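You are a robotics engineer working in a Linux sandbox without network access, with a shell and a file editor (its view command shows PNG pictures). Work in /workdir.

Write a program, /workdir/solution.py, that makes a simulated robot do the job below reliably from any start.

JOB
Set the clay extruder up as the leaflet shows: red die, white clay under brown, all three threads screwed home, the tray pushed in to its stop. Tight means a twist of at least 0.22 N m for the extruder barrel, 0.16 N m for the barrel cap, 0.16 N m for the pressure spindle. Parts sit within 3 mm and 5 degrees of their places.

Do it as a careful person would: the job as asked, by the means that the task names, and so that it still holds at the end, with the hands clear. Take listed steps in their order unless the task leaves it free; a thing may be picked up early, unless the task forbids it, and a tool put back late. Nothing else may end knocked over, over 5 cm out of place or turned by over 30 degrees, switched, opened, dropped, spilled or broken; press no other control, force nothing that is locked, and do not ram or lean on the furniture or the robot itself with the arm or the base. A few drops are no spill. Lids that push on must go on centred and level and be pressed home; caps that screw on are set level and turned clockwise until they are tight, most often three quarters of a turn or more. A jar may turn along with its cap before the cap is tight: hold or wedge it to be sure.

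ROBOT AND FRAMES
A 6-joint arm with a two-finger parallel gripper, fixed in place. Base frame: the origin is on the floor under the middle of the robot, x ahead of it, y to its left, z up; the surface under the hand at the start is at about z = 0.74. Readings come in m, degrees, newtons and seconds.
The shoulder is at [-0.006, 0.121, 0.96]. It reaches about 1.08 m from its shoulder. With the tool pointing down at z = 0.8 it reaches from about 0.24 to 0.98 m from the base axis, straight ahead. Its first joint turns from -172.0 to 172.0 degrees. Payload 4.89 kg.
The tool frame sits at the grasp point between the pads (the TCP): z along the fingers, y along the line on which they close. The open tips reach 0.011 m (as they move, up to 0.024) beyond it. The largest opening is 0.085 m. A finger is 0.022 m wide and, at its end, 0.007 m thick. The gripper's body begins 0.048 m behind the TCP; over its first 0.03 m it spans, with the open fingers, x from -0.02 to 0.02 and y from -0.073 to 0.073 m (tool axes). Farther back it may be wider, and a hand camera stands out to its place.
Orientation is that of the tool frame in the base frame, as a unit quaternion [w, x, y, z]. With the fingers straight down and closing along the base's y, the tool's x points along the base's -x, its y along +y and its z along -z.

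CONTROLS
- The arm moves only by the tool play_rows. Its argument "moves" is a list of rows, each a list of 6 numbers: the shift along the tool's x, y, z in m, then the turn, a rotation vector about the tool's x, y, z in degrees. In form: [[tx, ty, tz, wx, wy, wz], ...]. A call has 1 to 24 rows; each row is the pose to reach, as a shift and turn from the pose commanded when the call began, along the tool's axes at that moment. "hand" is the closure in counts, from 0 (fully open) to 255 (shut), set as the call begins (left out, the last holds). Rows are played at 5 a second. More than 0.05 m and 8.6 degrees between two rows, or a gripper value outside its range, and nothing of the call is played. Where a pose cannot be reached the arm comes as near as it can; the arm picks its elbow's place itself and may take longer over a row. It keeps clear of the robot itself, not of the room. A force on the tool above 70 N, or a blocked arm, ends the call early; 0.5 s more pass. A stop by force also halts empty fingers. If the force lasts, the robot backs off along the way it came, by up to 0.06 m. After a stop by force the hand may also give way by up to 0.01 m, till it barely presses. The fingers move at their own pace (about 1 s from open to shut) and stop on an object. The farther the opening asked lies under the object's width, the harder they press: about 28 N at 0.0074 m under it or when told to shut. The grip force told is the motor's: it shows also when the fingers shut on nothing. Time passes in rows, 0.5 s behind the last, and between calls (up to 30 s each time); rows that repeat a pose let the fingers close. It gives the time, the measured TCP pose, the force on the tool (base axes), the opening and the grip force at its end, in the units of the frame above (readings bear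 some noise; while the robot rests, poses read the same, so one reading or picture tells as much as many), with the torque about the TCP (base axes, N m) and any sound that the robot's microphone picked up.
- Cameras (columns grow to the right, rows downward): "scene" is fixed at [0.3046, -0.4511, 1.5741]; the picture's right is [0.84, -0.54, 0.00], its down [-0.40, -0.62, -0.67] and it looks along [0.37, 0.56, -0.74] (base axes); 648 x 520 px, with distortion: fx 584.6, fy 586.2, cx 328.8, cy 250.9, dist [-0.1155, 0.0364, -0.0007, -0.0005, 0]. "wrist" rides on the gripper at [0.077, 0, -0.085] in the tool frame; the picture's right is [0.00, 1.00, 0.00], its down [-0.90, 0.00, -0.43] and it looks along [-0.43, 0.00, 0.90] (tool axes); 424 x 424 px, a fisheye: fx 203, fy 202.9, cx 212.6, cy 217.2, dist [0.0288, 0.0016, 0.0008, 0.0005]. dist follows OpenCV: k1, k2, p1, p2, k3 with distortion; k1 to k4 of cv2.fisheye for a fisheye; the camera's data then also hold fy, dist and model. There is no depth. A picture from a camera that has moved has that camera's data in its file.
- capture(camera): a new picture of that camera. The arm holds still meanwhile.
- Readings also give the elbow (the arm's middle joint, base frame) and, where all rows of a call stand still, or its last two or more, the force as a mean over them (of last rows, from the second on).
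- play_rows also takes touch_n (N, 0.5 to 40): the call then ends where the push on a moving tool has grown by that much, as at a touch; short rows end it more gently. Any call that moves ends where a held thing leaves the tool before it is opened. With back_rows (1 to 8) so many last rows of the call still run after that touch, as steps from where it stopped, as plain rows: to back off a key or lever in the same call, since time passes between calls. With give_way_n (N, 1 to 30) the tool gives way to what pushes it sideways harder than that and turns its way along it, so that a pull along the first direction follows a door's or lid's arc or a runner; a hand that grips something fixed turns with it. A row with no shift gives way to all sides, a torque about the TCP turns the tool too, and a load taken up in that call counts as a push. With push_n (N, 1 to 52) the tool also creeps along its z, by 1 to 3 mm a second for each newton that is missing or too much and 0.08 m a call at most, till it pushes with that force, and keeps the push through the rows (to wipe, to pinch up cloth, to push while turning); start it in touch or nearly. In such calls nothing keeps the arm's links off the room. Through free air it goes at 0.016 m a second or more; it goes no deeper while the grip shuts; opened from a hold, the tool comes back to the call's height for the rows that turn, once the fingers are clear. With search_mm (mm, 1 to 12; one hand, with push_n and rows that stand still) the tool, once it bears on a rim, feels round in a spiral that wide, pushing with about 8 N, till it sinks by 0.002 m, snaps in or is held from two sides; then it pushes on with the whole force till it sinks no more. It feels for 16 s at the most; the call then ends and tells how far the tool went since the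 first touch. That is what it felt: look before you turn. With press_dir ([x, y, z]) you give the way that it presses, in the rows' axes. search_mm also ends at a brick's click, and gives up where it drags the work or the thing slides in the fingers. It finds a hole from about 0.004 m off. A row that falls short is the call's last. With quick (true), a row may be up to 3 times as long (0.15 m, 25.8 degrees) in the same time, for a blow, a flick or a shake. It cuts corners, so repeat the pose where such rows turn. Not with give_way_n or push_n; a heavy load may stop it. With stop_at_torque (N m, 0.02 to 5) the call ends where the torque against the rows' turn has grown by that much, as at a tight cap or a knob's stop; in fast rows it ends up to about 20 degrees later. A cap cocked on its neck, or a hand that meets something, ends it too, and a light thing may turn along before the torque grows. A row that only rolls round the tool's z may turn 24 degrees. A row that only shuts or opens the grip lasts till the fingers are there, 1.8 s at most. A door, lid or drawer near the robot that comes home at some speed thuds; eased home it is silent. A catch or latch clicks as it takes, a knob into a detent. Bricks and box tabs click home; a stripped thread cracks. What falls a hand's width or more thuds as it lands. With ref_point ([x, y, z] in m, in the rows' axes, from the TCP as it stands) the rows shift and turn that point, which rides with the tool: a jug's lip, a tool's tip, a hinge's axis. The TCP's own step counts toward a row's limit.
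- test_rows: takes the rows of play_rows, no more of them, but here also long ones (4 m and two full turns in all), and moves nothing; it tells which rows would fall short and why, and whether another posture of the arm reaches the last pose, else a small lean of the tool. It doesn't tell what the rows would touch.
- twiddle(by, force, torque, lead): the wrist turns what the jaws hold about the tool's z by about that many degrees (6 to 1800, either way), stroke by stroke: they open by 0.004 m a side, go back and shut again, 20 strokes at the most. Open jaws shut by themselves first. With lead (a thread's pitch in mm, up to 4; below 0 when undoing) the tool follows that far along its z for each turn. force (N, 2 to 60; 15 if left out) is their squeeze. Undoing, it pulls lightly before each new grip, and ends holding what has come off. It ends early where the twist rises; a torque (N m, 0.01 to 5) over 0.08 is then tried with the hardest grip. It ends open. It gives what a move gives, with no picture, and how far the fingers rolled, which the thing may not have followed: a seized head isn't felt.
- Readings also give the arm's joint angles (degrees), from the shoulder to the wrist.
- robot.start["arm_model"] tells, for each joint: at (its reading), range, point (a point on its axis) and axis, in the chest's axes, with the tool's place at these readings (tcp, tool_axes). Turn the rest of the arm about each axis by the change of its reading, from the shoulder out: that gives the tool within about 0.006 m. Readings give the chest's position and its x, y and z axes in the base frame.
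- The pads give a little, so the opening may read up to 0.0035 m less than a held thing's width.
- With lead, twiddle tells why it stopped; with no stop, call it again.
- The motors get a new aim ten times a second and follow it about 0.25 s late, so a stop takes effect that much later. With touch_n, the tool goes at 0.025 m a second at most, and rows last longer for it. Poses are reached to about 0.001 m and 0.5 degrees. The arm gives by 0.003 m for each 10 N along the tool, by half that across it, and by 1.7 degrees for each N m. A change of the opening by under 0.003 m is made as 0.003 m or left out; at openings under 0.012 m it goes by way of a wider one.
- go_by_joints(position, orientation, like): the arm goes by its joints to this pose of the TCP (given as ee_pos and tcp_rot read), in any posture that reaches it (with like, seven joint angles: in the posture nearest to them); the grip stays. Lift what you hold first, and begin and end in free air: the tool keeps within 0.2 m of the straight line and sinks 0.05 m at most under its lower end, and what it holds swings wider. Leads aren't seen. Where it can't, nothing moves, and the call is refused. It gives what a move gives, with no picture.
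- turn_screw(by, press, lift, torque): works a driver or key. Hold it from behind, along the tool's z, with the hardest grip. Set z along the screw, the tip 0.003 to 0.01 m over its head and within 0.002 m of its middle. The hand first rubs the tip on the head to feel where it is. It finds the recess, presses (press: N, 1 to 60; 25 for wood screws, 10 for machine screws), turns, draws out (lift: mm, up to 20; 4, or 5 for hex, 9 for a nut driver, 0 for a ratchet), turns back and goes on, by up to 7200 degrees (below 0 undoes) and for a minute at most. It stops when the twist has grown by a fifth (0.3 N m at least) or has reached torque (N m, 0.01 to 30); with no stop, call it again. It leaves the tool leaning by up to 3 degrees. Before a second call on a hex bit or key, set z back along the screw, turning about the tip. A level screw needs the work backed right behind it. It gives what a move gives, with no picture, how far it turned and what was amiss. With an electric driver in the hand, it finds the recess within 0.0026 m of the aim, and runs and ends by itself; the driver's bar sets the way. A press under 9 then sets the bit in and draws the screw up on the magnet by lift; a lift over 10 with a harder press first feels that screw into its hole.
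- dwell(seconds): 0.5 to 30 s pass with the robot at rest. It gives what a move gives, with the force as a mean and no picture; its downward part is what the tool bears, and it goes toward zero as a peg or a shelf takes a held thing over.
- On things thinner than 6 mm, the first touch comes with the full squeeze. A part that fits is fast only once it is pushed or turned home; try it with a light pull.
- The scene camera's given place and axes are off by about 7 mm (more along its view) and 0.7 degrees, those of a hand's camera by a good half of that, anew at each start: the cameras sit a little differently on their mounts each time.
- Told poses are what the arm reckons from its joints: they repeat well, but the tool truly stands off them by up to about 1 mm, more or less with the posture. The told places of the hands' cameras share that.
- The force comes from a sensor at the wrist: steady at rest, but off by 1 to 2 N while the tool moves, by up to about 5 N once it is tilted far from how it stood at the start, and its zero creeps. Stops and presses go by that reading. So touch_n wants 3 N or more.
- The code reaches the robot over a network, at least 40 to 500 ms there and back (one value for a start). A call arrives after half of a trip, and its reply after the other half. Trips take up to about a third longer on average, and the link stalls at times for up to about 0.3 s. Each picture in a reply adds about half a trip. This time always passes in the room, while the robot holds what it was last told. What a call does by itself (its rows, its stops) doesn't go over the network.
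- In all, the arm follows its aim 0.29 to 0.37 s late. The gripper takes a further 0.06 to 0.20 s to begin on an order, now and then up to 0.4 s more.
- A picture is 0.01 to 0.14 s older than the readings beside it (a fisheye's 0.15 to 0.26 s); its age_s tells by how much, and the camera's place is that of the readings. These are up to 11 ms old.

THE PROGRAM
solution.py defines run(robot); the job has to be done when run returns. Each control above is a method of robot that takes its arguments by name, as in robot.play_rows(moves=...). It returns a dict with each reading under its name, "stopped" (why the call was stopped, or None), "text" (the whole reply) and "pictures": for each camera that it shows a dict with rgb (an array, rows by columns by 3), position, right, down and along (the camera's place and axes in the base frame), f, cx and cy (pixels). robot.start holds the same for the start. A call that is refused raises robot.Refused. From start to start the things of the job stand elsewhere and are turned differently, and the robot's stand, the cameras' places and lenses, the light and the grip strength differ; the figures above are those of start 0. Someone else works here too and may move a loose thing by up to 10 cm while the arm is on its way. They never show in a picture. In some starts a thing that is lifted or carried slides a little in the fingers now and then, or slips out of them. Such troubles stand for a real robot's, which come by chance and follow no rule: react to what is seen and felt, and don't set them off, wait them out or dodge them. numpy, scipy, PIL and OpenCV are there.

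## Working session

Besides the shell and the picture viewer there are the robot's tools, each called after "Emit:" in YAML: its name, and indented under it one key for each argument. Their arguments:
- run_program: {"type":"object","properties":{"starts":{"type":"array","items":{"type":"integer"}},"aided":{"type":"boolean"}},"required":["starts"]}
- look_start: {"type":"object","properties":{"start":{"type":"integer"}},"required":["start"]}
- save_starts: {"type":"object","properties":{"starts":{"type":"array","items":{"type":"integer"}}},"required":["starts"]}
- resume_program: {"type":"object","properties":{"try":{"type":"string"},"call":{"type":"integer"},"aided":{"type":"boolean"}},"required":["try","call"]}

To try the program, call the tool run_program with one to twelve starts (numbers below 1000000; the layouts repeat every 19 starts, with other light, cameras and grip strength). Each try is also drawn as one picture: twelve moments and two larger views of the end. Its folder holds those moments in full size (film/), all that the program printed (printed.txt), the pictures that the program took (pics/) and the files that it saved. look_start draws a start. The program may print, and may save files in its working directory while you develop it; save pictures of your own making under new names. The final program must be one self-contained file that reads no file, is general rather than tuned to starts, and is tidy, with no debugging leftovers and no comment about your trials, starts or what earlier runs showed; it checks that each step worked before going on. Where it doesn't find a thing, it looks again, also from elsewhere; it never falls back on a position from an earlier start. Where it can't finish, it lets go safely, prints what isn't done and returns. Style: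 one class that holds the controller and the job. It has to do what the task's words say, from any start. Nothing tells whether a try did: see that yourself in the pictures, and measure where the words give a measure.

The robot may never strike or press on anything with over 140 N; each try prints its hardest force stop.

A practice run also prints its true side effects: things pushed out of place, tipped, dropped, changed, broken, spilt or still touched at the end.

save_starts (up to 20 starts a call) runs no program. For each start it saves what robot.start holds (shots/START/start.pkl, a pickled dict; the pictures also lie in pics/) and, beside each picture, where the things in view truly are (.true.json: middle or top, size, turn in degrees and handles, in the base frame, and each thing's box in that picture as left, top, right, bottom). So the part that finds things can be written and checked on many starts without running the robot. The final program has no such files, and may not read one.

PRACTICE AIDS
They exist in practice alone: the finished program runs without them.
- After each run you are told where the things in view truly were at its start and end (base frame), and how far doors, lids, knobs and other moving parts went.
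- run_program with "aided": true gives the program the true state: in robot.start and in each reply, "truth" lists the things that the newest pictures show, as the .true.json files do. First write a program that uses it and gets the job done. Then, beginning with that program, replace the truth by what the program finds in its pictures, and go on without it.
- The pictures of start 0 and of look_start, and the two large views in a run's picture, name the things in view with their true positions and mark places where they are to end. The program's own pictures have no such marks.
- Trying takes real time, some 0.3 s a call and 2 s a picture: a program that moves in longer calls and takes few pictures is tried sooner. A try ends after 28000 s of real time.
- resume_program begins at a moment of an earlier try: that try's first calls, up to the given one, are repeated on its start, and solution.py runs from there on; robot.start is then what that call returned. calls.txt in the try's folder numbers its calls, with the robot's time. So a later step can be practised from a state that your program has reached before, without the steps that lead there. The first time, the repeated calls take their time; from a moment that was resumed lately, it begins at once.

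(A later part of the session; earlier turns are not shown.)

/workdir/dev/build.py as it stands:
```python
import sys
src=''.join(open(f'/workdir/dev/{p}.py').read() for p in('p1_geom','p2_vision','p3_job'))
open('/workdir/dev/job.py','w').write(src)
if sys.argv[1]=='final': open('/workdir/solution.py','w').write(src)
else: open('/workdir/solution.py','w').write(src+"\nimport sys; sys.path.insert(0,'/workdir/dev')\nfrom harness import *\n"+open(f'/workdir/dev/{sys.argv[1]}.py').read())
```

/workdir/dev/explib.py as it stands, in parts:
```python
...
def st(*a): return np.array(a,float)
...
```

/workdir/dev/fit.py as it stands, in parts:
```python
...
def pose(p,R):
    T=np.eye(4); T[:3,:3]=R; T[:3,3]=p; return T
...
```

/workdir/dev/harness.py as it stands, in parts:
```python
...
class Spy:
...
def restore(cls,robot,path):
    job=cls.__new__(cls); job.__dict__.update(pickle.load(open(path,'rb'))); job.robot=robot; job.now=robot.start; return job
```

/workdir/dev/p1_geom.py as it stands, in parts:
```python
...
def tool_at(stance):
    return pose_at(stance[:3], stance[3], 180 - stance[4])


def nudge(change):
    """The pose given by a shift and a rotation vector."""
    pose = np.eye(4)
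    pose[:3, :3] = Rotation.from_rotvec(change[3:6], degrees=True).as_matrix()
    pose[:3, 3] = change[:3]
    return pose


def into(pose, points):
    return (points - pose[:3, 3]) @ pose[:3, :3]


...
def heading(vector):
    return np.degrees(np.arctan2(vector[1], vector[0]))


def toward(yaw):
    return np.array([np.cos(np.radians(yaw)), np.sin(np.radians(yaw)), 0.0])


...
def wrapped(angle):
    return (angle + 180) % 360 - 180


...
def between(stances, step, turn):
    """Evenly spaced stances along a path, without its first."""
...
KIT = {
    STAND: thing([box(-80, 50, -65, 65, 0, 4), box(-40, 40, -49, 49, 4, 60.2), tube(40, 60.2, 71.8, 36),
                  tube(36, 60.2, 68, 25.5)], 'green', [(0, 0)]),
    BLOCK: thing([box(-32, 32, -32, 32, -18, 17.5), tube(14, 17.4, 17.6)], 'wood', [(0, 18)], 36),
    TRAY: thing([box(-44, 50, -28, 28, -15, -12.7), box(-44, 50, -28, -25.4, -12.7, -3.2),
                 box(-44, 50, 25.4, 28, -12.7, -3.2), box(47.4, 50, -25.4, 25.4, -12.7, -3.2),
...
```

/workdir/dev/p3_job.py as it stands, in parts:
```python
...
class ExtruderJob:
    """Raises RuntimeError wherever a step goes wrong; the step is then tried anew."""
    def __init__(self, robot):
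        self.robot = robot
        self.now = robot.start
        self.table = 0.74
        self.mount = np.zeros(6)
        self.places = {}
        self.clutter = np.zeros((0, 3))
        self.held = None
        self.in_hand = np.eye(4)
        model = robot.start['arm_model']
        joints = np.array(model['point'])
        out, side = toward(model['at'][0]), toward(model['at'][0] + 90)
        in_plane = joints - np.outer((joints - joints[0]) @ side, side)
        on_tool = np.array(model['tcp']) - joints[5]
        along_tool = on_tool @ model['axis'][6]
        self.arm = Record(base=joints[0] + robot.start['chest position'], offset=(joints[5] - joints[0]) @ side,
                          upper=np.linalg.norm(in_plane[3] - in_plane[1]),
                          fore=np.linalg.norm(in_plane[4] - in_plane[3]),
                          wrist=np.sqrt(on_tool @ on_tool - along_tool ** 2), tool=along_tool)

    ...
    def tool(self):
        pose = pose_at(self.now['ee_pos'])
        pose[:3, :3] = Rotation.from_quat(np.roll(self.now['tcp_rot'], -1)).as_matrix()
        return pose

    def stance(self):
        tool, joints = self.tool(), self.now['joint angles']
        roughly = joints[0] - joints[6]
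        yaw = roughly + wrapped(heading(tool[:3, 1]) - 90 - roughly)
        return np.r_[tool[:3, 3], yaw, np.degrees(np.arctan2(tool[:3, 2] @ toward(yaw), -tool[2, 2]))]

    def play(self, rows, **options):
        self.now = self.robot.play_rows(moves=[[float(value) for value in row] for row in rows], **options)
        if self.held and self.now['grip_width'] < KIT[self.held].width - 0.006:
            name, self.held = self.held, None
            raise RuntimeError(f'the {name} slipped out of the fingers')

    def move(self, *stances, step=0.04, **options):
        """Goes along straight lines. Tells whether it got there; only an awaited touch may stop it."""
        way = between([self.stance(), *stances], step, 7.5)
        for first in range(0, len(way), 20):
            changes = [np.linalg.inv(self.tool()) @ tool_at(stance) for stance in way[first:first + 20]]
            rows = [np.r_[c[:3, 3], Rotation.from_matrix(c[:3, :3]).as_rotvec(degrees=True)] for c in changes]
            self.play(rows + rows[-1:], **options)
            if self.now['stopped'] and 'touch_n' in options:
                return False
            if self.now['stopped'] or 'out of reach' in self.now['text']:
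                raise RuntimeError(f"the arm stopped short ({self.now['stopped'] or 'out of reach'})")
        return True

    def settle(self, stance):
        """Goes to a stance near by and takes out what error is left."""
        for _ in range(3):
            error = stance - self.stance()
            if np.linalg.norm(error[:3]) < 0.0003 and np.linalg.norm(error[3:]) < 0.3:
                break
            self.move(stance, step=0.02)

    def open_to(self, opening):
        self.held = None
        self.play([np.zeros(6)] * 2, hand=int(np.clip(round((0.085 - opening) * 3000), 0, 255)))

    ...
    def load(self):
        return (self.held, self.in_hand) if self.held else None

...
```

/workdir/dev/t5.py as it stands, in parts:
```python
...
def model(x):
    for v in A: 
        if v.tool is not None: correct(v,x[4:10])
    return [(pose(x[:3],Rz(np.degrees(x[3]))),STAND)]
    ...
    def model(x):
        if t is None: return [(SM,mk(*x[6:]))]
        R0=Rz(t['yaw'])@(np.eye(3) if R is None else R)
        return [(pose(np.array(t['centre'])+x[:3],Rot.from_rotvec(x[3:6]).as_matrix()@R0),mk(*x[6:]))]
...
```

```bash
cd /workdir; cat dev/explib.py dev/e1.py; cat tmp/summ.txt | head -80
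```

```text
NAMES={TRAY:'catch tray',DIE:'star die',BARREL:'extruder barrel',WHITE:'white clay roll',BROWN:'brown clay roll',PISTON:'brass piston',CAP:'barrel cap',SPINDLE:'pressure spindle',BLOCK:'screw block'}
def true_pose(t,name):
    yaw=t['yaw']+{TRAY:90,SPINDLE:-90}.get(name,0)
    return pose_at(t['centre'],yaw,t['tilt'])
def tr(j,name): t=j.robot.truth[NAMES[name]]; say('   truth',name,t['centre'],t['yaw'],t['tilt'],{a:b for a,b in t.items() if a not in('name','centre','size','yaw','tilt','foot_top_z','box')})
def st(*a): return np.array(a,float)
def calibrate(j,c):
    V=[]
    for d,yaw,tilt in [(0.17,0,30),(0.17,70,15),(0.17,135,0),(0.22,70,-15),(0.22,-70,-15),(0.17,-140,0),(0.17,-70,15),(0.17,0,0)]:
        j.travel(j.viewpoint(c+(-0.015,0,0.06),d,yaw,tilt)); V.append(j.capture())
    def place(x):
        for v in V: v.pose=v.told@nudge(x[4:])
        return pose_at(c+x[:3],x[3])
    o=fit(V,KIT[STAND].solids,place,[.01,.01,.002,5]+[.004]*3+[.4]*3,spans=(8,6,5,4,3,3,2,2,1.5,1.5),gap=0.0025)
    j.mount=o.x[4:]; j.places[STAND]=o.pose; j.table=o.pose[2,3]; say('calib',o.x,o.support)
def measure(j,name,yaw=0,free=(.004,.004,.0005,1e-3,1e-3,1e-3),lead=8,d=0.16):
    j.travel(j.viewpoint(j.places[name][:3,3],d,yaw,0,lead)); v=j.capture()
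    o=fit_pose([v],KIT[name].solids,j.places[name],free); j.places[name]=o.pose; say('  measured',name,o.pose[:3,3],o.x[3:],round(o.support,2)); tr(j,name); return v
def inhand(j):
    v=j.capture(); T=j.tool()
    o=fit_pose([v],KIT[j.held].solids,T@j.in_hand,[.003,.001,.003,.5,5,.5],T[:3,:3]); say('  in hand',j.held,o.x[:3]*1000,o.x[3:],round(o.support,2),'abs',o.pose[:3,3]); tr(j,j.held); return np.linalg.inv(T)@o.pose
def take(j,name,point,yaw,tilt,width,extra=0.02,lift=0.04):
    s=np.r_[point,yaw,tilt]; z=tool_at(s)[:3,2]; s=shifted(s,-z*tip_reach(width))
    j.open_to(width+extra); j.travel(shifted(s,-z*0.05)); j.settle(shifted(s,-z*0.05)); j.capture(); j.move(s,touch_n=6); j.settle(s)
    j.open_to(width-0.015); j.held=name; j.in_hand=np.linalg.inv(j.tool())@j.places.pop(name)
    inhand(j); j.move(shifted(j.stance(),lift*UP),step=0.015); inhand(j)
def top(j,name,yaw=0):
    k=KIT[name]; take(j,name,j.places[name][:3,3]+UP*(k.length/2-k.depth),yaw,0,k.width)
def over(j,point,yaw=0):
    """stance that puts held part upright with its bottom at point"""
    a=j.in_hand[:3,2]; tilt=np.degrees(np.arctan2(-a[0],-a[2]))
    s=st(0,0,0,yaw,tilt); bottom=out_of(tool_at(s)@j.in_hand,-UP*KIT[j.held].length/2)
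    return shifted(s,point-bottom)
exec(open('/workdir/dev/explib.py').read())
def run(robot):
    r=Spy(robot); j=ExtruderJob(r); say(j.arm)
    j.move(st(0.52,0.05,1.08,0,0)); r.dwell(seconds=0.5); r.dwell(seconds=0.5); j.capture()
    r.truth.setdefault('screw block',dict(centre=[0.81,-0.145,0.758],yaw=0,tilt=0))
    for n in NAMES: j.places[n]=true_pose(r.truth[NAMES[n]],n)
    j.places[STAND]=pose_at([0.665,0.025,0.74])
    j.clutter=np.array([(0.888+0.35*z,y,0.74+z) for z in np.arange(0,0.27,0.01) for y in np.arange(-0.19,0.24,0.01)])
    calibrate(j,np.array([0.665,0.025,0.74])); S=j.places[STAND]; save(j,'cal')
    # tray
    measure(j,TRAY,free=(.004,.004,.0005,1e-3,1e-3,3),d=0.18)
    P=j.places[TRAY]; yaw=heading(P[:3,0])
    take(j,TRAY,out_of(P,np.array([-0.043,0,-0.007])),yaw,0,0.056,0.022,0.06)
    def tray_at(x,z): 
        T=S@pose_at([x,0,z+0.015])@np.linalg.inv(j.in_hand); return np.r_[T[:3,3],heading(T[:3,1])-90,0]
    j.travel(tray_at(-0.12,0.03)); j.in_hand=inhand(j)
    j.move(tray_at(-0.04,0.03),step=0.02); j.settle(tray_at(-0.04,0.012)); inhand(j)
    j.move(tray_at(-0.04,0.0),touch_n=4); say('tray bottom',(j.tool()@j.in_hand)[2,3]-0.015); inhand(j)
    j.open_to(0.075); j.move(shifted(j.stance(),0.05*UP)); j.capture(); tr(j,TRAY)
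    j.open_to(0.02)
    s=np.r_[out_of(S,np.array([-0.125,0,0.018+0.024])),0,10]; j.move(shifted(s,0.04*UP),s)
    j.move(shifted(s,(0.08,0,0)),touch_n=5); j.capture(); tr(j,TRAY)
    j.move(s,shifted(s,0.06*UP)); j.capture(); tr(j,TRAY); save(j,'tray')
    # die
    j.open_to(0.06); measure(j,DIE); top(j,DIE,0)
    seat=out_of(S,UP*0.068)
    j.travel(over(j,seat+0.03*UP)); j.settle(over(j,seat+0.01*UP)); inhand(j)
    j.move(over(j,seat-0.003*UP),touch_n=4); say('die bottom',(j.tool()@j.in_hand)[2,3]-0.0045); inhand(j)
    j.open_to(0.05); j.move(shifted(j.stance(),0.04*UP)); j.capture(); tr(j,DIE); save(j,'die')
    # barrel
    j.open_to(0.06); v=measure(j,BARREL,free=(.004,.004,.0005,1,1,3),lead=25,d=0.19)
    P=j.places[BARREL]; yaw=heading(P[:3,2]); 
    s=st(0,0,0,yaw,-40); z=tool_at(s)[:3,2]
    take(j,BARREL,out_of(P,UP*0.005)+z*0.013,yaw,-40,0.036,0.024,0.05)
    spot=np.array([0.56,0.26,j.table])
    j.travel(over(j,spot+0.04*UP,0)); j.in_hand=inhand(j); j.settle(over(j,spot+0.01*UP,0)); inhand(j)
    j.move(over(j,spot-0.004*UP,0),touch_n=4); inhand(j)
    j.places[BARREL]=j.tool()@j.in_hand
    j.open_to(0.07); j.move(shifted(j.stance(),-0.06*j.tool()[:3,2])); j.capture(); tr(j,BARREL)
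    j.places[BARREL]=pose_at(np.r_[j.places[BARREL][:2,3],j.table+0.05])
    measure(j,BARREL,d=0.19,lead=20); top(j,BARREL,100)
    j.travel(over(j,seat+0.03*UP,100)); inhand(j); j.settle(over(j,seat+0.014*UP,100)); inhand(j); save(j,'barrel')
    j.move(over(j,seat-0.02*UP,100),touch_n=5); say('barrel bottom',(j.tool()@j.in_hand)[2,3]-0.05); inhand(j)
    j.play([np.zeros(6)]*5,push_n=8); inhand(j); save(j,'barrel2')
    for i in range(8):
        j.play([[0,0,0,0,0,7.5*(k+1)] for k in range(4)],push_n=6,stop_at_torque=0.25); 
        if j.now['stopped']: break
    inhand(j); r.dwell(seconds=0.5)
== 0 [0.3918, 0.334, 1.1069] [0.0, -0.001, 1.0, 0.001] [ 0.3046 -0.4511  1.5741] [0.0, -0.0, 0.9601]
   barrel cap [0.613, -0.156, 0.75] [0.047, 0.047, 0.02] 177.0 0 [0.74, 0.76] {}
   brass piston [0.844, -0.252, 0.748] [0.027, 0.027, 0.017] 148.0 0 [0.74, 0.757] {}
   brown clay roll [0.818, 0.125, 0.754] [0.025, 0.025, 0.029] 77.0 0 [0.74, 0.769] {}
   catch tray [0.637, 0.318, 0.755] [0.056, 0.1, 0.03] -160.0 0 [0.74, 0.77] {}
   extruder barrel [0.849, 0.313, 0.762] [0.051, 0.051, 0.1] -156.0 95 [0.733, 0.792] {}
   pressure spindle [0.694, -0.11, 0.761] [0.045, 0.043, 0.068] 1.0 90 [0.74, 0.783] {}
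   roof beam [0.632, 0.427, 0.759] [0.104, 0.01, 0.01] 0.0 0 [0.754, 0.764] {}
   roof beam [0.632, 0.465, 0.759] [0.104, 0.01, 0.01] 0.0 0 [0.754, 0.764] {}
   square die [0.568, 0.135, 0.762] [0.034, 0.034, 0.009] -84.0 0 [0.758, 0.767] {}
   star die [0.632, 0.142, 0.762] [0.034, 0.034, 0.009] -84.0 0 [0.758, 0.767] {}
   white clay roll [0.775, 0.05, 0.754] [0.025, 0.025, 0.029] 10.0 0 [0.74, 0.769] {}
== 1 [0.3448, 0.3165, 1.0186] [0.0, 0.0, 1.0, 0.0] [-0.0193 -0.4586  1.4078] [0.0002, -0.0001, 0.9599]
   barrel cap [0.6, -0.111, 0.75] [0.047, 0.047, 0.02] -7.0 0 [0.74, 0.76] {}
   brass piston [0.501, -0.217, 0.748] [0.027, 0.027, 0.017] -30.0 0 [0.74, 0.757] {}
   brown clay roll [0.392, -0.023, 0.754] [0.025, 0.025, 0.029] -178.0 0 [0.74, 0.769] {}
   catch tray [0.417, 0.263, 0.755] [0.056, 0.1, 0.03] 152.0 0 [0.74, 0.77] {}
   die board [0.649, 0.201, 0.749] [0.06, 0.19, 0.018] -98.0 0 [0.74, 0.758] {}
   extruder barrel [0.747, 0.322, 0.762] [0.051, 0.051, 0.1] 153.0 95 [0.733, 0.792] {}
   flat roof [0.655, 0.465, 0.75] [0.09, 0.054, 0.021] -90.0 0 [0.74, 0.761] {}
   pressure spindle [0.655, 0.068, 0.755] [0.045, 0.043, 0.068] -126.0 72 [0.716, 0.794] {}
   ribbed drying board [0.532, 0.465, 0.747] [0.11, 0.084, 0.014] -90.0 0 [0.74, 0.754] {}
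   roof beam [0.532, 0.427, 0.759] [0.104, 0.01, 0.01] 0.0 0 [0.754, 0.764] {}
   roof beam [0.532, 0.465, 0.759] [0.104, 0.01, 0.01] 0.0 0 [0.754, 0.764] {}
   roof beam [0.532, 0.503, 0.759] [0.104, 0.01, 0.01] 0.0 0 [0.754, 0.764] {}
   square die [0.586, 0.21, 0.762] [0.034, 0.034, 0.009] -98.0 0 [0.758, 0.767] {}
   star die [0.649, 0.201, 0.762] [0.034, 0.034, 0.009] -98.0 0 [0.758, 0.767] {}
   white clay roll [0.687, 0.082, 0.754] [0.025, 0.025, 0.029] 163.0 0 [0.74, 0.769] {}
== 2 [0.4408, 0.4275, 1.0699] [-0.001, 0.0, 1.0, 0.0] [ 0.2728 -0.4896  1.5397] [-0.0001, 0.0001, 0.9599]
   barrel cap [0.881, -0.005, 0.75] [0.047, 0.047, 0.02] 9.0 0 [0.74, 0.76] {}
   brass piston [0.815, 0.028, 0.748] [0.027, 0.027, 0.017] 39.0 0 [0.74, 0.757] {}
   brown clay roll [0.517, -0.091, 0.754] [0.025, 0.025, 0.029] -82.0 0 [0.74, 0.769] {}
   catch tray [0.599, 0.167, 0.755] [0.056, 0.1, 0.03] -74.0 0 [0.74, 0.77] {}
   extruder barrel [0.946, 0.236, 0.762] [0.051, 0.051, 0.1] 94.0 95 [0.733, 0.792] {}
   pressure spindle [0.561, 0.019, 0.761] [0.045, 0.043, 0.068] 166.0 90 [0.74, 0.783] {}
   ribbed drying board [0.682, 0.415, 0.747] [0.11, 0.084, 0.014] -90.0 0 [0.74, 0.754] {}
   roof beam [0.682, 0.377, 0.759] [0.104, 0.01, 0.01] 0.0 0 [0.754, 0.764] {}
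   roof beam [0.682, 0.415, 0.759] [0.104, 0.01, 0.01] 0.0 0 [0.754, 0.764] {}
   roof beam [0.682, 0.453, 0.759] [0.104, 0.01, 0.01] 0.0 0 [0.754, 0.764] {}
   star die [0.787, 0.106, 0.762] [0.034, 0.034, 0.009] -88.0 0 [0.758, 0.767] {}
   white clay roll [0.796, -0.11, 0.754] [0.025, 0.025, 0.029] -137.0 0 [0.74, 0.769] {}
== 3 [0.5786, 0.1631, 1.1036] [0.0, 0.0, 1.0, 0.0] [0.2172 0.5049 1.3825] [-0.0001, 0.0002, 0.9601]
   barrel cap [0.555, -0.037, 0.75] [0.047, 0.047, 0.02] -14.0 0 [0.74, 0.76] {}
   brass piston [0.674, -0.214, 0.748] [0.027, 0.027, 0.017] -137.0 0 [0.74, 0.757] {}
   brown clay roll [0.704, -0.165, 0.754] [0.025, 0.025, 0.029] -170.0 0 [0.74, 0.769] {}
   catch tray [0.552, 0.15, 0.755] [0.056, 0.1, 0.03] 63.0 0 [0.74, 0.77] {}
   coil die [0.841, 0.175, 0.762] [0.034, 0.034, 0.009] -100.0 0 [0.758, 0.767] {}
   die board [0.778, 0.186, 0.749] [0.06, 0.19, 0.018] -100.0 0 [0.74, 0.758] {}
   extruder barrel [0.816, 0.002, 0.762] [0.051, 0.051, 0.1] -147.0 95 [0.733, 0.792] {}
   pressure spindle [0.775, -0.335, 0.761] [0.045, 0.043, 0.068] 87.0 90 [0.74, 0.783] {}
   roof beam [0.682, 0.377, 0.759] [0.104, 0.01, 0.01] 0.0 0 [0.754, 0.764] {}
   roof beam [0.682, 0.415, 0.759] [0.104, 0.01, 0.01] 0.0 0 [0.754, 0.764] {}
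   square die [0.716, 0.198, 0.762] [0.034, 0.034, 0.009] -100.0 0 [0.758, 0.767] {}
   star die [0.778, 0.186, 0.762] [0.034, 0.034, 0.009] -100.0 0 [0.758, 0.767] {}
   white clay roll [0.809, 0.087, 0.754] [0.025, 0.025, 0.029] -47.0 0 [0.74, 0.769] {}
== 4 [0.4402, -0.0164, 1.0192] [0.001, -0.001, 1.0, -0.001] [0.3036 0.7554 1.4031] [0.0001, -0.0002, 0.9599]
   barrel cap [0.695, -0.201, 0.75] [0.047, 0.047, 0.02] -130.0 0 [0.74, 0.76] {}
   brass piston [0.446, -0.014, 0.748] [0.027, 0.027, 0.017] -41.0 0 [0.74, 0.757] {}
   brown clay roll [0.82, -0.016, 0.754] [0.025, 0.025, 0.029] -130.0 0 [0.74, 0.769] {}
   catch tray [0.499, 0.083, 0.755] [0.056, 0.1, 0.03] 14.0 0 [0.74, 0.77] {}
   extruder barrel [0.735, 0.372, 0.762] [0.051, 0.051, 0.1] -124.0 95 [0.733, 0.792] {}
   pressure spindle [0.65, -0.053, 0.761] [0.045, 0.043, 0.068] 38.0 90 [0.74, 0.783] {}
   star die [0.773, 0.24, 0.762] [0.034, 0.034, 0.009] -94.0 0 [0.758, 0.767] {}
   white clay roll [0.784, 0.147, 0.754] [0.025, 0.025, 0.029] 118.0 0 [0.74, 0.769] {}
== 5 [0.3789, -0.4234, 1.0765] [0.0, 0.0, 1.0, 0.001] [0.0897 0.9149 1.5214] [0.0002, 0.0, 0.9601]
   barrel cap [0.75, -0.34, 0.75] [0.047, 0.047, 0.02] -130.0 0 [0.74, 0.76] {}
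   brass piston [0.693, -0.146, 0.748] [0.027, 0.027, 0.017] -60.0 0 [0.74, 0.757] {}
   brown clay roll [0.708, -0.028, 0.754] [0.025, 0.025, 0.029] -46.0 0 [0.74, 0.769] {}
   catch tray [0.443, 0.025, 0.755] [0.056, 0.1, 0.03] -127.0 0 [0.74, 0.77] {}
   extruder barrel [0.765, 0.222, 0.762] [0.051, 0.051, 0.1] 4.0 95 [0.733, 0.792] {}
   pressure spindle [0.599, -0.163, 0.761] [0.045, 0.043, 0.068] -45.0 90 [0.74, 0.783] {}
   star die [0.688, 0.121, 0.762] [0.034, 0.034, 0.009] -85.0 0 [0.758, 0.767] {}
   white clay roll [0.758, -0.012, 0.754] [0.025, 0.025, 0.029] 69.0 0 [0.74, 0.769] {}
== 6 [0.5153, 0.3117, 1.0628] [0.0, -0.001, 1.0, 0.0] [ 0.2819 -0.3346  1.5835] [-0.0001, -0.0001, 0.96]
   barrel cap [0.8, 0.097, 0.75] [0.047, 0.047, 0.02] 175.0 0 [0.74, 0.76] {}
   brass piston [0.723, -0.014, 0.748] [0.027, 0.027, 0.017] 45.0 0 [0.74, 0.757] {}
   brown clay roll [0.499, 0.055, 0.754] [0.025, 0.025, 0.029] -125.0 0 [0.74, 0.769] {}
   catch tray [0.558, 0.313, 0.755] [0.056, 0.1, 0.03] 115.0 0 [0.74, 0.77] {}
   coil die [0.796, 0.229, 0.762] [0.034, 0.034, 0.009] -95.0 0 [0.758, 0.767] {}
   die board [0.732, 0.235, 0.749] [0.06, 0.19, 0.018] -95.0 0 [0.74, 0.758] {}
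```

```bash
cd /workdir; sed -n 50,140p runs/007_start0/log.txt | cut -c1-260; ls runs/007_start0 runs/007_start0/pics | head -80; cat dev/base.py | head -80
```

```text
39 play 6  t 54.7 [0.582, 0.0253, 0.7977] j6 -12.3 F [-0.6, 0.1, -0.1] [-0.01, -0.07, 0.02] w 0.056 27.9
40 play 2  t 55.8 [0.5825, 0.0251, 0.7789] j6 -12.8 F [-0.2, -0.1, -0.2] [0.03, -0.01, 0.02] w 0.056 27.8
41 play 2  t 56.8 [0.5831, 0.0247, 0.7799] j6 -12.2 F [-0.2, 0.0, -0.2] [0.02, -0.02, 0.01] w 0.056 27.5
42 play 2  t 57.9 [0.5825, 0.0251, 0.7788] j6 -12.3 F [-0.2, 0.0, 0.0] [-0.01, -0.04, 0.04] w 0.056 27.8
43 capture
  in hand catch tray [-0.5425 -0.116   0.5208] [-0.0967  0.1861  0.0053] 0.91 abs [0.6261 0.026  0.7664]
   truth catch tray [0.625, 0.024, 0.766] -90.0 0 {}
44 play 2 {'touch_n': 4} t 59.2 [0.5831, 0.0252, 0.7728] j6 -13.0 F [-0.1, 0.2, 1.0] [-0.03, -0.05, 0.02] w 0.056 28.1 stopped in row 2: the force on the tool changed by as much as was asked; the commanded pose now lies on the row's line, as far along as the t
tray bottom 0.7462356652059177
45 capture
  in hand catch tray [-0.4685 -0.2111  0.3525] [-0.1562 -0.1128 -0.0113] 0.89 abs [0.6267 0.0264 0.7609]
   truth catch tray [0.626, 0.025, 0.76] -90.0 0 {}
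46 play 2 {'hand': 30} t 60.8 [0.5831, 0.0252, 0.7728] j6 -13.0 F [-0.4, 0.1, 0.4] [-0.02, -0.07, 0.02] w 0.0751 0.1 mean force: [-0.36, 0.03, 0.45]
47 play 3  t 62.0 [0.5824, 0.0256, 0.8224] j6 -12.7 F [0.2, -0.3, 0.1] [0.07, 0.04, 0.01] w 0.0751 0.1
48 capture
   truth catch tray [0.626, 0.025, 0.76] -90.0 0 {}
49 play 2 {'hand': 195} t 64.0 [0.5824, 0.0257, 0.8225] j6 -12.7 F [0.0, -0.4, -0.1] [0.08, 0.02, 0.01] w 0.0203 0.1 mean force: [0.07, -0.37, -0.13]
50 play 5  t 65.6 [0.5407, 0.0255, 0.7825] j6 -14.3 F [0.0, 1.0, 0.5] [-0.12, 0.0, 0.0] w 0.0203 0.1
51 play 3 {'touch_n': 5} t 68.5 [0.5893, 0.0266, 0.7815] j6 -12.7 F [-1.0, 0.2, 0.1] [-0.02, 0.01, 0.02] w 0.0203 0.0 stopped in row 2: the force on the tool changed by as much as was asked; the commanded pose now lies on the row's line, as far along as the to
52 capture
   truth catch tray [0.654, 0.025, 0.76] -90.0 0 {}
53 play 5  t 70.3 [0.54, 0.0256, 0.8424] j6 -14.3 F [0.4, 0.4, -0.3] [-0.03, 0.04, -0.02] w 0.0203 0.1
54 capture
   truth catch tray [0.654, 0.025, 0.76] -90.0 0 {}
== state tray after call 54
55 play 2 {'hand': 75} t 72.0 [0.5401, 0.0256, 0.8424] j6 -14.3 F [0.3, 0.6, -0.4] [-0.05, 0.03, -0.02] w 0.0603 0.0 mean force: [0.25, 0.56, -0.27]
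56 play 10  t 74.8 [0.6879, 0.1415, 0.8341] j6 1.0 F [-0.2, -0.3, 0.0] [0.08, -0.04, 0.02] w 0.0603 0.2
57 capture
  measured red die [0.6321 0.1431 0.7613] [ 0. -0. -0.] 1.0
   truth red die [0.632, 0.142, 0.762] -84.0 0 {}
58 play 2 {'hand': 93} t 76.2 [0.6878, 0.1414, 0.8342] j6 1.0 F [-0.4, 0.0, -0.3] [0.05, -0.06, 0.01] w 0.0545 0.1 mean force: [-0.39, -0.17, -0.21]
59 play 3  t 77.4 [0.632, 0.1425, 0.8321] j6 0.8 F [-0.2, 0.3, 0.5] [-0.02, -0.03, 0.04] w 0.0545 0.0
60 play 2  t 78.4 [0.6328, 0.1436, 0.8332] j6 1.1 F [-0.1, -0.1, 0.0] [0.05, -0.02, 0.01] w 0.0545 0.0
61 play 2  t 79.5 [0.6314, 0.1433, 0.8323] j6 0.8 F [0.0, -0.3, 0.2] [0.06, 0.01, 0.01] w 0.0545 0.0
62 play 2  t 80.5 [0.6321, 0.1426, 0.8332] j6 0.6 F [0.0, 0.0, 0.0] [0.0, 0.0, -0.01] w 0.0545 0.2
63 capture
64 play 3 {'touch_n': 6} t 83.5 [0.6321, 0.1426, 0.7826] j6 1.1 F [-0.4, -0.3, 0.6] [0.05, -0.06, 0.02] w 0.0545 0.0
65 play 2  t 84.5 [0.632, 0.1441, 0.7827] j6 0.9 F [0.1, -0.2, 0.7] [0.05, 0.03, 0.02] w 0.0545 0.0
66 play 2  t 85.6 [0.6325, 0.1426, 0.7827] j6 1.2 F [0.0, -0.1, 0.2] [0.02, -0.01, 0.01] w 0.0545 0.0
67 play 2  t 86.6 [0.6316, 0.1434, 0.7827] j6 0.7 F [0.1, -0.2, 0.1] [0.05, 0.02, 0.02] w 0.0545 0.1
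68 play 2 {'hand': 198} t 88.1 [0.6316, 0.1434, 0.7828] j6 0.7 F [0.0, -0.4, 0.5] [0.07, 0.02, 0.02] w 0.0336 27.9 mean force: [0.06, -0.27, 0.38]
69 capture
  in hand red die [-1.5798  0.5993  1.3738] [ 0.0085 -1.7901  0.    ] 0.95 abs [0.6337 0.1437 0.7599]
   truth red die [0.632, 0.142, 0.763] -84.0 0 {}
70 play 4  t 89.6 [0.6313, 0.1431, 0.8221] j6 0.7 F [-0.4, 0.0, -0.7] [0.01, -0.06, 0.0] w 0.0336 27.7
71 capture
  in hand red die [-1.5022  0.893   0.7946] [-0.1542 -1.5162 -0.0011] 0.92 abs [0.6333 0.1437 0.7998]
   truth red die [0.632, 0.142, 0.802] -84.0 0 {}
72 play 13  t 93.1 [0.6652, 0.0275, 0.8643] j6 -10.3 F [-0.7, 0.2, -0.2] [-0.03, -0.1, 0.02] w 0.0336 27.7
73 play 3  t 94.3 [0.6647, 0.0268, 0.8442] j6 -10.1 F [-0.2, -0.1, 0.2] [0.05, -0.01, 0.02] w 0.0336 28.3
74 play 2  t 95.4 [0.665, 0.0275, 0.8433] j6 -10.5 F [-0.5, -0.1, 0.5] [0.04, -0.08, 0.0] w 0.0336 27.8
75 play 2  t 96.4 [0.6647, 0.0269, 0.8444] j6 -10.1 F [-0.1, 0.3, 0.3] [-0.01, -0.03, 0.02] w 0.0336 27.8
76 capture
  in hand red die [-0.7945  0.9087  0.0162] [ 0.0293 -0.7192 -0.    ] 0.9 abs [0.666  0.0275 0.8228]
   truth red die [0.665, 0.026, 0.824] -84.0 0 {}
77 play 2 {'touch_n': 4} t 97.8 [0.6648, 0.0265, 0.8361] j6 -10.4 F [-0.1, 0.4, 0.5] [-0.02, -0.03, 0.01] w 0.0336 27.4 stopped in row 2: the force on the tool changed by as much as was asked; the commanded pose now lies on the row's line, as far along as the 
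die bottom 0.8100559057700744
78 capture
  in hand red die [ 4.3711  0.6427 -6.4743] [-0.0172  3.8071  0.0007] 0.87 abs [0.6609 0.0268 0.821 ]
   truth red die [0.665, 0.026, 0.816] -84.0 0 {}
79 play 2 {'hand': 105} t 99.2 [0.6648, 0.0266, 0.8361] j6 -10.4 F [0.0, 0.0, 0.3] [0.01, -0.02, 0.01] w 0.0496 0.1 mean force: [-0.15, 0.06, 0.58]
80 play 3  t 100.4 [0.6649, 0.0266, 0.8763] j6 -10.4 F [-0.1, 0.0, -0.5] [0.02, -0.02, 0.0] w 0.0496 0.0
81 capture
   truth red die [0.665, 0.025, 0.813] -83.0 0 {}
== state die after call 81
82 play 2 {'hand': 75} t 102.0 [0.6649, 0.0266, 0.8763] j6 -10.4 F [-0.1, 0.0, -0.4] [0.01, -0.02, 0.0] w 0.0597 0.0 mean force: [-0.12, 0.07, -0.42]
83 play 10  t 104.8 [0.8464, 0.3125, 0.8501] j6 12.9 F [-0.4, -0.1, 0.0] [0.01, -0.05, 0.01] w 0.0597 0.1
84 capture
  measured extruder barrel [0.8484 0.3146 0.7618] [ 0.8741 -1.9656 -0.2666] 0.7
   truth extruder barrel [0.849, 0.313, 0.762] -156.0 95 {}
85 play 2 {'hand': 75} t 106.0 [0.8465, 0.3123, 0.8502] j6 12.8 F [-0.4, -0.3, 0.2] [0.05, -0.06, 0.02] w 0.0597 0.0 mean force: [-0.43, -0.07, 0.19]
86 play 21  t 110.9 [0.8125, 0.2985, 0.8108] j6 154.0 F [1.6, 0.9, 0.0] [-0.05, 0.2, 0.05] w 0.0597 0.0
87 play 3  t 112.1 [0.8086, 0.2971, 0.8067] j6 169.0 F [1.7, 1.5, 0.4] [-0.11, 0.24, -0.08] w 0.0597 0.2
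88 capture
89 play 3 {'touch_n': 6} t 115.1 [0.8383, 0.31, 0.7683] j6 169.4 F [1.4, 1.5, -0.4] [-0.1, 0.11, -0.06] w 0.0597 0.1
90 play 2  t 116.1 [0.8378, 0.3105, 0.7681] j6 169.0 F [1.7, 1.5, 0.0] [-0.11, 0.17, -0.04] w 0.0597 0.0
91 play 2  t 117.2 [0.8386, 0.3099, 0.7693] j6 169.6 F [1.6, 1.7, -0.2] [-0.11, 0.16, -0.08] w 0.0597 0.0
92 play 2  t 118.2 [0.8375, 0.3105, 0.7682] j6 169.5 F [1.7, 1.6, -0.2] [-0.11, 0.16, -0.04] w 0.0597 0.1
93 play 2 {'hand': 192} t 119.8 [0.8375, 0.3105, 0.7684] j6 169.0 F [1.3, 1.8, 0.1] [-0.11, 0.13, -0.07] w 0.0357 27.7 mean force: [1.48, 1.69, -0.11]
94 capture
  in hand extruder barrel [-0.7179 -0.4167  1.7795] [ 0.011  -0.8147 -0.0167] 0.57 abs [0.8488 0.3152 0.7599]
   truth extruder barrel [0.848, 0.314, 0.762] 178.0 95 {}
95 play 5  t 121.8 [0.8372, 0.3103, 0.8181] j6 169.0 F [1.5, 1.5, -1.4] [-0.1, 0.16, -0.05] w 0.0357 27.9
96 capture
  in hand extruder barrel [-0.1808 -1.1147 -0.7445] [ 0.1276 -2.8844 -0.1862] 0.64 abs [0.8471 0.3152 0.8119]
   truth extruder barrel [0.848, 0.314, 0.812] 178.0 95 {}
runs/007_start0:
calls.txt
film
film.png
log.txt
pics
printed.txt
solution.py
state_cal.pkl
state_die.pkl
state_tray.pkl

runs/007_start0/pics:
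000_scene.json
000_scene.png
000_wrist.json
000_wrist.png
004.pkl
004_wrist.json
004_wrist.png
006.pkl
007_wrist.json
007_wrist.png
008.pkl
009_wrist.json
009_wrist.png
010.pkl
012.pkl
012_wrist.json
012_wrist.png
014.pkl
014_wrist.json
014_wrist.png
016.pkl
017_wrist.json
017_wrist.png
018.pkl
019_wrist.json
019_wrist.png
020.pkl
022.pkl
022_wrist.json
022_wrist.png
024_wrist.json
024_wrist.png
027_wrist.json
027_wrist.png
028.pkl
034.pkl
034_wrist.json
034_wrist.png
036.pkl
038.pkl
041_wrist.json
041_wrist.png
043.pkl
044_wrist.json
044_wrist.png
045.pkl
046_wrist.json
046_wrist.png
048.pkl
052.pkl
052_wrist.json
052_wrist.png
054.pkl
054_wrist.json
054_wrist.png
057.pkl
058_wrist.json
058_wrist.png
063.pkl
063_wrist.json
063_wrist.png
065_wrist.json
065_wrist.png
069.pkl
069_wrist.json
069_wrist.png
071.pkl
import numpy as np, cv2, pickle, os
from types import SimpleNamespace as NS
from scipy.spatial.transform import Rotation as Rot

def q2R(q): return Rot.from_quat([q[1],q[2],q[3],q[0]]).as_matrix()
DOWN=np.diag([-1.,1,-1])
def Rz(a): return Rot.from_euler('z',a,degrees=True).as_matrix()
def Ry(a): return Rot.from_euler('y',a,degrees=True).as_matrix()
def Rx(a): return Rot.from_euler('x',a,degrees=True).as_matrix()
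def ori(yaw,tilt=0): return Rz(yaw)@Ry(-tilt)@DOWN   # tilt>0: fingers point toward heading, camera on top is tilt<0
CAMP=np.array([0.077,0,-0.085])

def view(p):
    R=np.stack([p['right'],p['down'],p['along']],1).astype(float)
    U,_,V=np.linalg.svd(R)
    return NS(rgb=np.asarray(p['rgb']),R0=U@V,t0=np.array(p['position'],float),R=U@V,t=np.array(p['position'],float),
              f=np.array([p['f'],p.get('fy',p['f'])]),c=np.array([p['cx'],p['cy']]),k=np.array(p.get('dist',[0]*5),float),fish=p.get('model')=='fisheye')
def correct(v,d):
    v.R=v.R0@Rot.from_rotvec(d[3:]).as_matrix(); v.t=v.t0+v.R0@d[:3]
def project(v,P):
    Q=(np.asarray(P,float)-v.t)@v.R
    k=v.k
    if v.fish:
        r=np.hypot(Q[...,0],Q[...,1])+1e-12; th=np.arctan2(r,Q[...,2]); t2=th*th
        s=th*(1+t2*(k[0]+t2*(k[1]+t2*(k[2]+t2*k[3]))))/r
        return Q[...,:2]*s[...,None]*v.f+v.c
    x=Q[...,0]/Q[...,2]; y=Q[...,1]/Q[...,2]; r2=x*x+y*y
    g=1+r2*(k[0]+r2*(k[1]+r2*k[4]))
    return np.stack([x*g+2*k[2]*x*y+k[3]*(r2+2*x*x),y*g+k[2]*(r2+2*y*y)+2*k[3]*x*y],-1)*v.f+v.c
def rays(v,px):
    px=np.asarray(px,float); K=np.array([[v.f[0],0,v.c[0]],[0,v.f[1],v.c[1]],[0,0,1]])
    q=px.reshape(-1,1,2)
    u=(cv2.fisheye.undistortPoints(q,K,v.k[:4]) if v.fish else cv2.undistortPoints(q,K,v.k)).reshape(-1,2)
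    d=np.c_[u,np.ones(len(u))]@v.R.T
    return (d/np.linalg.norm(d,axis=1)[:,None]).reshape(px.shape[:-1]+(3,))
def rectify(v,z,x0,x1,y0,y1,res,img=None):
    X,Y=np.meshgrid(np.arange(x0,x1,res),np.arange(y0,y1,res),indexing='ij')
    px=project(v,np.stack([X,Y,np.full_like(X,z)],-1)).astype(np.float32)
    return cv2.remap(v.rgb if img is None else img,px[...,0],px[...,1],cv2.INTER_LINEAR)

class Arm:
    def __init__(s,r):
        s.r=r; s.last=r.start; s.log=open('log.txt','a',buffering=1)
        s.p=np.array(r.start['ee_pos']); s.R=q2R(r.start['tcp_rot']); s.shots=[]
        s.sync()
    def say(s,*a): print(*a,file=s.log)
    def sync(s):
        s.p=np.array(s.last['ee_pos']); s.R=q2R(s.last['tcp_rot'])
        y=s.R[:,1]; yaw=np.degrees(np.arctan2(-y[0],y[1])); j=s.last['joint angles']
        s.yaw=yaw+360*round((j[0]-j[6]-yaw)/360)
        z=Rz(-s.yaw)@s.R[:,2]; s.tilt=np.degrees(np.arctan2(z[0],-z[2]))
    def go(s,p,yaw=None,tilt=None,step=0.04,**k):
        p=np.array(p,float); yaw=s.yaw if yaw is None else yaw; tilt=s.tilt if tilt is None else tilt
        p0,y0,t0=s.p,s.yaw,s.tilt
        n=max(1,int(np.ceil(max(np.linalg.norm(p-p0)/step,np.hypot(yaw-y0,tilt-t0)/7.5))))
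        way=[(p0+(p-p0)*f,y0+(yaw-y0)*f,t0+(tilt-t0)*f) for f in np.arange(1,n+1)/n]
        for i in range(0,n,22):
            w=way[i:i+22]
            rows=[[*map(float,s.R.T@(a-s.p)),*map(float,Rot.from_matrix(s.R.T@ori(b,c)).as_rotvec(degrees=True))] for a,b,c in w]
            s.last=s.r.play_rows(moves=rows+rows[-1:],**k)
            s.p,s.yaw,s.tilt=w[-1]; s.R=ori(s.yaw,s.tilt)
            err=np.linalg.norm(s.p-s.last['ee_pos']); ae=np.degrees(Rot.from_matrix(s.R.T@q2R(s.last['tcp_rot'])).magnitude())
            s.say('go',np.round(s.p,4),round(s.yaw,1),round(s.tilt,1),'|',s.last['ee_pos'],round(ae,2),'F',s.last['wrist_force'],s.last['torque'],'w',s.last['grip_width'],s.last['finger_force'],s.last['stopped'],s.last['time'])
            if s.last['stopped'] or err>0.003 or ae>1.5:
                s.say(s.last['text']); s.sync(); return False
        return True
    def shot(s,tag,cam='wrist'):
        o=s.r.capture(camera=cam)
        s.shots.append(dict(tag=tag,cam=cam,pic=o['pictures'][cam],truth=o.get('truth'),read={k:v for k,v in s.last.items() if k not in('pictures','truth')}))
        return view(o['pictures'][cam])
    def look(s,tag,tgt,dist,yaw,tilt=0,lead=8):
        R=ori(yaw,tilt)
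        ray=R@np.array([-np.sin(np.radians(lead)),0,np.cos(np.radians(lead))])
        s.go(np.array(tgt)-ray*dist-R@CAMP,yaw,tilt)
        return s.shot(tag)
    def save(s,name='shots.pkl'):
        pickle.dump(dict(start=s.r.start,shots=s.shots),open(name,'wb'))
```

View /workdir/start0/pics/000_scene.png

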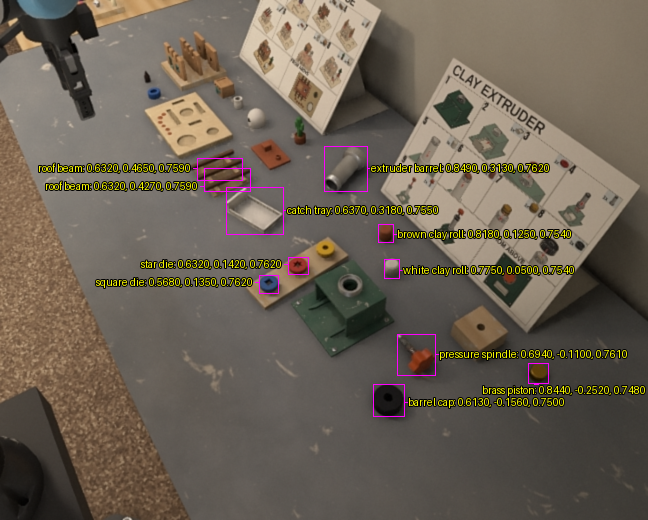

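```bash
cd /workdir; python3 - <<'E'
import re,numpy as np,glob
for f in sorted(glob.glob('runs/00[46]*/log.txt')):
    E=[];A=[]
    for l in open(f):
        m=re.match(r'go \[(.*?)\] (\S+) (\S+) \| \[(.*?)\] (\S+)',l)
        if m:
            E.append(np.array(m[4].split(','),float)-np.array(m[1].split(),float)); A.append(float(m[5]))
    E=np.array(E)*1000; print(f,len(E)); print(np.round(E[:24].T,1)); print(np.round(A[:24],2))
E
python3 - <<'E'
import pickle
s=pickle.load(open('/workdir/shots/0/start.pkl','rb'))
print(s.keys()); print(s['arm_model']); print(s['text'][:1500])
E
```

```text
runs/004_start0/log.txt 16
[[ 0.2 -0.3  0.2  0.4  0.  -0.4  0.2  0.4 -0.1  0.4  0.4  0.   0.9  0.1
   0.7  0.3]
 [ 0.1  0.4 -0.1 -0.1  0.2  0.3  0.6  0.   0.1  0.4 -0.8  0.   0.  -0.6
  -0.2  0. ]
 [ 0.   0.  -0.4  0.4  0.4  0.1  0.4  0.1  0.8  0.7 -0.1  0.3  0.2  0.4
   0.2  0.6]]
[0.26 0.23 0.2  0.16 0.26 0.16 0.23 0.16 0.15 0.22 0.26 0.14 0.22 0.21
 0.19 0.34]
runs/004_start1/log.txt 16
[[-0.3 -0.8  0.3 -0.4 -0.3 -0.5 -0.3 -0.2 -0.5  0.   0.   0.  -0.1  0.
   0.2 -0.4]
 [-0.4 -0.1 -0.8 -0.5 -0.5  0.   0.1 -0.3  0.1 -0.3 -0.2 -1.  -0.4  0.1
  -0.2  0. ]
 [-0.7 -0.5 -0.2 -0.2 -0.4 -0.5 -0.3 -0.5 -0.1 -0.1 -0.5 -0.6 -0.5 -0.7
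  -0.3 -0.5]]
[0.   0.   0.11 0.   0.11 0.11 0.11 0.11 0.12 0.16 0.12 0.14 0.16 0.15
 0.18 0.28]
runs/004_start14/log.txt 16
[[ 0.  -0.8 -0.3 -0.3 -0.4 -0.3 -0.5  0.2  0.   0.2 -0.2 -0.3  0.6 -0.1
   0.7  0. ]
 [ 0.4  0.2  0.  -0.1 -0.2 -0.5 -0.2  0.3 -0.1 -0.1  0.   0.1 -0.3 -0.4
   0.1 -0.2]
 [ 0.4  0.4  0.2  0.3 -0.3 -0.2 -0.2 -0.4 -0.1 -0.2 -0.2 -0.2  0.   0.
  -0.2 -0.6]]
[0.16 0.16 0.11 0.16 0.11 0.16 0.16 0.11 0.15 0.26 0.17 0.26 0.37 0.26
 0.42 0.11]
runs/004_start2/log.txt 16
[[ 0.4  0.   0.3  0.4  0.4  0.2  0.4  0.2 -0.2  0.4  0.   0.5  0.8  0.3
   0.5  0.3]
 [ 0.4  0.8  0.2  0.  -0.4  0.   0.5  0.5  0.1  0.7  0.5  0.3  0.4  0.
   0.5  0.4]
 [ 0.2 -0.2  0.4  0.  -0.1 -0.1  0.1 -0.3 -0.1  0.  -0.2  0.2  0.   0.3
  -0.2 -0.3]]
[0.16 0.11 0.11 0.16 0.11 0.11 0.   0.16 0.21 0.14 0.26 0.18 0.25 0.26
 0.24 0.28]
runs/006_start4/log.txt 69
[[ 0.3 -0.2  0.1 -0.1  0.4  0.  -0.3 -0.2  0.   0.5  0.4 -0.2  0.  -0.1
  -0.2 -0.4 -0.5  0.4  0.1  0.   0.4  0.   0.  -0.1]
 [ 0.3 -0.8 -0.6  0.  -0.4 -0.3 -0.6  0.  -0.8 -0.2  0.1 -1.  -0.3 -0.1
  -0.2 -0.6 -0.3 -0.2 -0.5 -0.7  0.  -0.6 -0.3 -0.4]
 [-0.5 -0.6  0.2 -0.7 -0.3 -0.1 -0.2 -0.4 -0.9 -0.4 -0.3  0.2 -0.5  0.
  -0.1 -0.1  0.4 -0.3  0.3 -0.2 -0.5 -0.3  0.3 -0.2]]
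[0.16 0.16 0.26 0.26 0.32 0.04 0.27 0.36 0.23 0.16 0.1  0.27 0.25 0.2
 0.28 0.2  0.33 0.35 0.24 0.34 0.34 0.28 0.28 0.33]
dict_keys(['stopped', 'text', 'time', 'ee_pos', 'tcp_rot', 'wrist_force', 'torque', 'grip_width', 'finger_force', 'joint angles', 'elbow', 'chest position', 'chest axes', 'pictures', 'arm_model'])
{'at': [28.61, -5.3, 0.0, 100.32, 95.04, 89.94, 28.47], 'range': [[-170.0, 170.0], [-95.0, 112.0], [0.0, 0.0], [2.0, 164.0], [-66.0, 273.0], [-170.0, 170.0], [-175.0, 175.0]], 'point': [[0.06, 0.0, 0.0], [-0.0061, 0.1211, 0.0], [-0.0061, 0.1211, 0.0], [0.0222, -0.0127, 0.4232], [0.365, 0.1744, 0.3889], [0.3041, 0.2858, 0.3889], [0.3919, 0.3338, 0.2889]], 'axis': [[0.0, 0.0, 1.0], [-0.4789, 0.8779, 0.0], [0.0, 0.0, 0.0], [-0.4789, 0.8779, 0.0], [0.4789, -0.8779, 0.0], [-0.8779, -0.4789, -0.0003], [-0.0002, 0.0011, -1.0]], 'slides': [False, False, False, False, False, False, False], 'tcp': [0.3919, 0.334, 0.1469], 'tool_axes': [[-1.0, -0.0026, 0.0002], [-0.0026, 1.0, 0.0011], [-0.0002, 0.0011, -1.0]]}
time: 0.0
ee_pos: [0.3918, 0.334, 1.1069]
tcp_rot: [0.0, -0.001, 1.0, 0.001]
wrist_force: [0.0, 0.0, 0.0]
torque: [0.0, 0.0, 0.0]
grip_width: 0.0853
finger_force: 0.0
joint angles: [28.6, -5.3, 0.0, 100.3, 95.0, 89.9, 28.5]
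elbow: [0.0219, -0.013, 1.3829]
chest position: [0.0, -0.0, 0.9601]
chest axes: [[1.0, 0.0, 0.0], [0.0, 1.0, 0.0], [0.0, 0.0, 1.0]]
```

```bash
cd /workdir; python3 - <<'E'
p='dev/p3_job.py'; s=open(p).read()
a=s.index("    def stance(self):"); b=s.index("    def open_to(self")
s=s[:a]+'''    def stance(self):
        """The stance that the arm is aiming at."""
        aim, joints = self.aim, self.now['joint angles']
        roughly = joints[0] - joints[6]
        yaw = roughly + wrapped(heading(aim[:3, 1]) - 90 - roughly)
        return np.r_[aim[:3, 3], yaw, np.degrees(np.arctan2(aim[:3, 2] @ toward(yaw), -aim[2, 2]))]

    def play(self, rows, **options):
        """Plays rows and keeps track of the aim, about which the measured poses scatter."""
        self.now = self.robot.play_rows(moves=[[float(value) for value in row] for row in rows], **options)
        self.aim = self.aim @ nudge(rows[-1])
        error = change_of(np.linalg.inv(self.aim) @ self.tool())
        followed = not self.now['stopped'] and np.linalg.norm(error[:3]) < 0.0015 and np.linalg.norm(error[3:]) < 1
        self.aim = self.aim @ nudge(error * (0.25 * np.any(rows) if followed else 1))
        if self.held and self.now['grip_width'] < KIT[self.held].width - 0.006:
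            name, self.held = self.held, None
            raise RuntimeError(f'the {name} slipped out of the fingers')

    def move(self, *stances, step=0.04, **options):
        """Goes along straight lines. Tells whether it got there; only an awaited touch may stop it."""
        way = between([self.stance(), *stances], step, 7.5)
        for first in range(0, len(way), 23):
            rows = [change_of(np.linalg.inv(self.aim) @ tool_at(stance)) for stance in way[first:first + 23]]
            self.play(rows + rows[-1:], **options)
            if self.now['stopped'] and 'touch_n' in options:
                return False
            if self.now['stopped'] or 'out of reach' in self.now['text']:
                raise RuntimeError(f"the arm stopped short ({self.now['stopped'] or 'out of reach'})")
        return True

'''+s[b:]
s=s.replace("        self.now = robot.start\n","        self.now = robot.start\n        self.aim = self.tool()\n")
s=s.replace("out, side = toward(model['at'][0]), toward(model['at'][0] + 90)","side = toward(model['at'][0] + 90)")
open(p,'w').write(s)
p='dev/p1_geom.py'; s=open(p).read()
s=s.replace('''def into(pose''','''def change_of(pose):
    return np.r_[pose[:3, 3], Rotation.from_matrix(pose[:3, :3]).as_rotvec(degrees=True)]


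def into(pose''',1)
open(p,'w').write(s)
p='dev/harness.py'; s=open(p).read()
s=s.replace("job.now=robot.start; return job","job.now=robot.start; job.aim=job.tool(); return job")
open(p,'w').write(s)
E
cat > dev/e2.py <<'E'
exec(open('/workdir/dev/explib.py').read())
import pickle
def run(robot):
    r=Spy(robot); j=ExtruderJob(r)
    j.move(st(0.6,0.05,1.0,0,0))
    rng=np.random.default_rng(0); out=[]
    s0=j.stance()
    for i in range(900):
        rad=rng.uniform(.33,1.05); a=rng.uniform(-25,30)
        g=np.r_[rad*toward(a)[:2],rng.uniform(.76,.95),a+rng.uniform(-190,170),rng.uniform(-85,85)]
        rows=[change_of(np.linalg.inv(j.aim)@tool_at(s0+(g-s0)*f)).tolist() for f in np.arange(1,13)/12]
        try: o=robot.test_rows(moves=rows); t=o['text']
        except robot.Refused as e: t='REF '+str(e)
        out.append((g,t))
    pickle.dump((s0,out,j.arm),open('reach.pkl','wb'))
E
python3 dev/build.py e2
```

```text
(no output)
```

Emit:
run_program:
  starts: [0]
  aided: true

```text
start 0: the program ran to its end; ended at 52 s after 901 calls; force stops 0; side effects: none; picture: runs/008_start0/film.png
truly, at the start (base frame, m): star die middle [0.632, 0.142, 0.762], turned -84.0 degrees; white clay roll middle [0.775, 0.05, 0.754], turned 10.0 degrees; brown clay roll middle [0.818, 0.125, 0.754], turned 77.0 degrees; brass piston middle [0.844, -0.252, 0.748], turned 148.0 degrees; catch tray middle [0.637, 0.318, 0.755], turned -160.0 degrees; extruder barrel middle [0.849, 0.313, 0.762], turned -156.0 degrees; barrel cap middle [0.613, -0.156, 0.75], turned 177.0 degrees; pressure spindle middle [0.694, -0.11, 0.761], turned 1.0 degrees; roof beam middle [0.632, 0.427, 0.759], turned 0.0 degrees; square die middle [0.568, 0.135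, 0.762], turned -84.0 degrees; roof beam middle [0.632, 0.465, 0.759], turned 0.0 degrees
truly, at the end (base frame, m): star die middle [0.632, 0.142, 0.762], turned -84.0 degrees; white clay roll middle [0.775, 0.05, 0.754], turned 10.0 degrees; brown clay roll middle [0.818, 0.125, 0.754], turned 77.0 degrees; brass piston middle [0.844, -0.252, 0.748], turned 148.0 degrees; catch tray middle [0.637, 0.318, 0.755], turned -160.0 degrees; extruder barrel middle [0.849, 0.313, 0.762], turned -156.0 degrees; barrel cap middle [0.613, -0.156, 0.75], turned 177.0 degrees; pressure spindle middle [0.694, -0.11, 0.761], turned 1.0 degrees; square die middle [0.568, 0.135, 0.762], turned -84.0 degrees; die board middle [0.632, 0.142, 0.749], turned -84.0 degrees; coil die middle [0.695, 0.149, 0.762], turned -84.0 degrees; screw block middle [0.81, -0.145, 0.758], turned -90.0 degrees; extruder leaflet middle [0.984, 0.025, 0.873], turned -90.0 degrees; roof beam middle [0.632, 0.427, 0.759], turned 0.0 degrees
```

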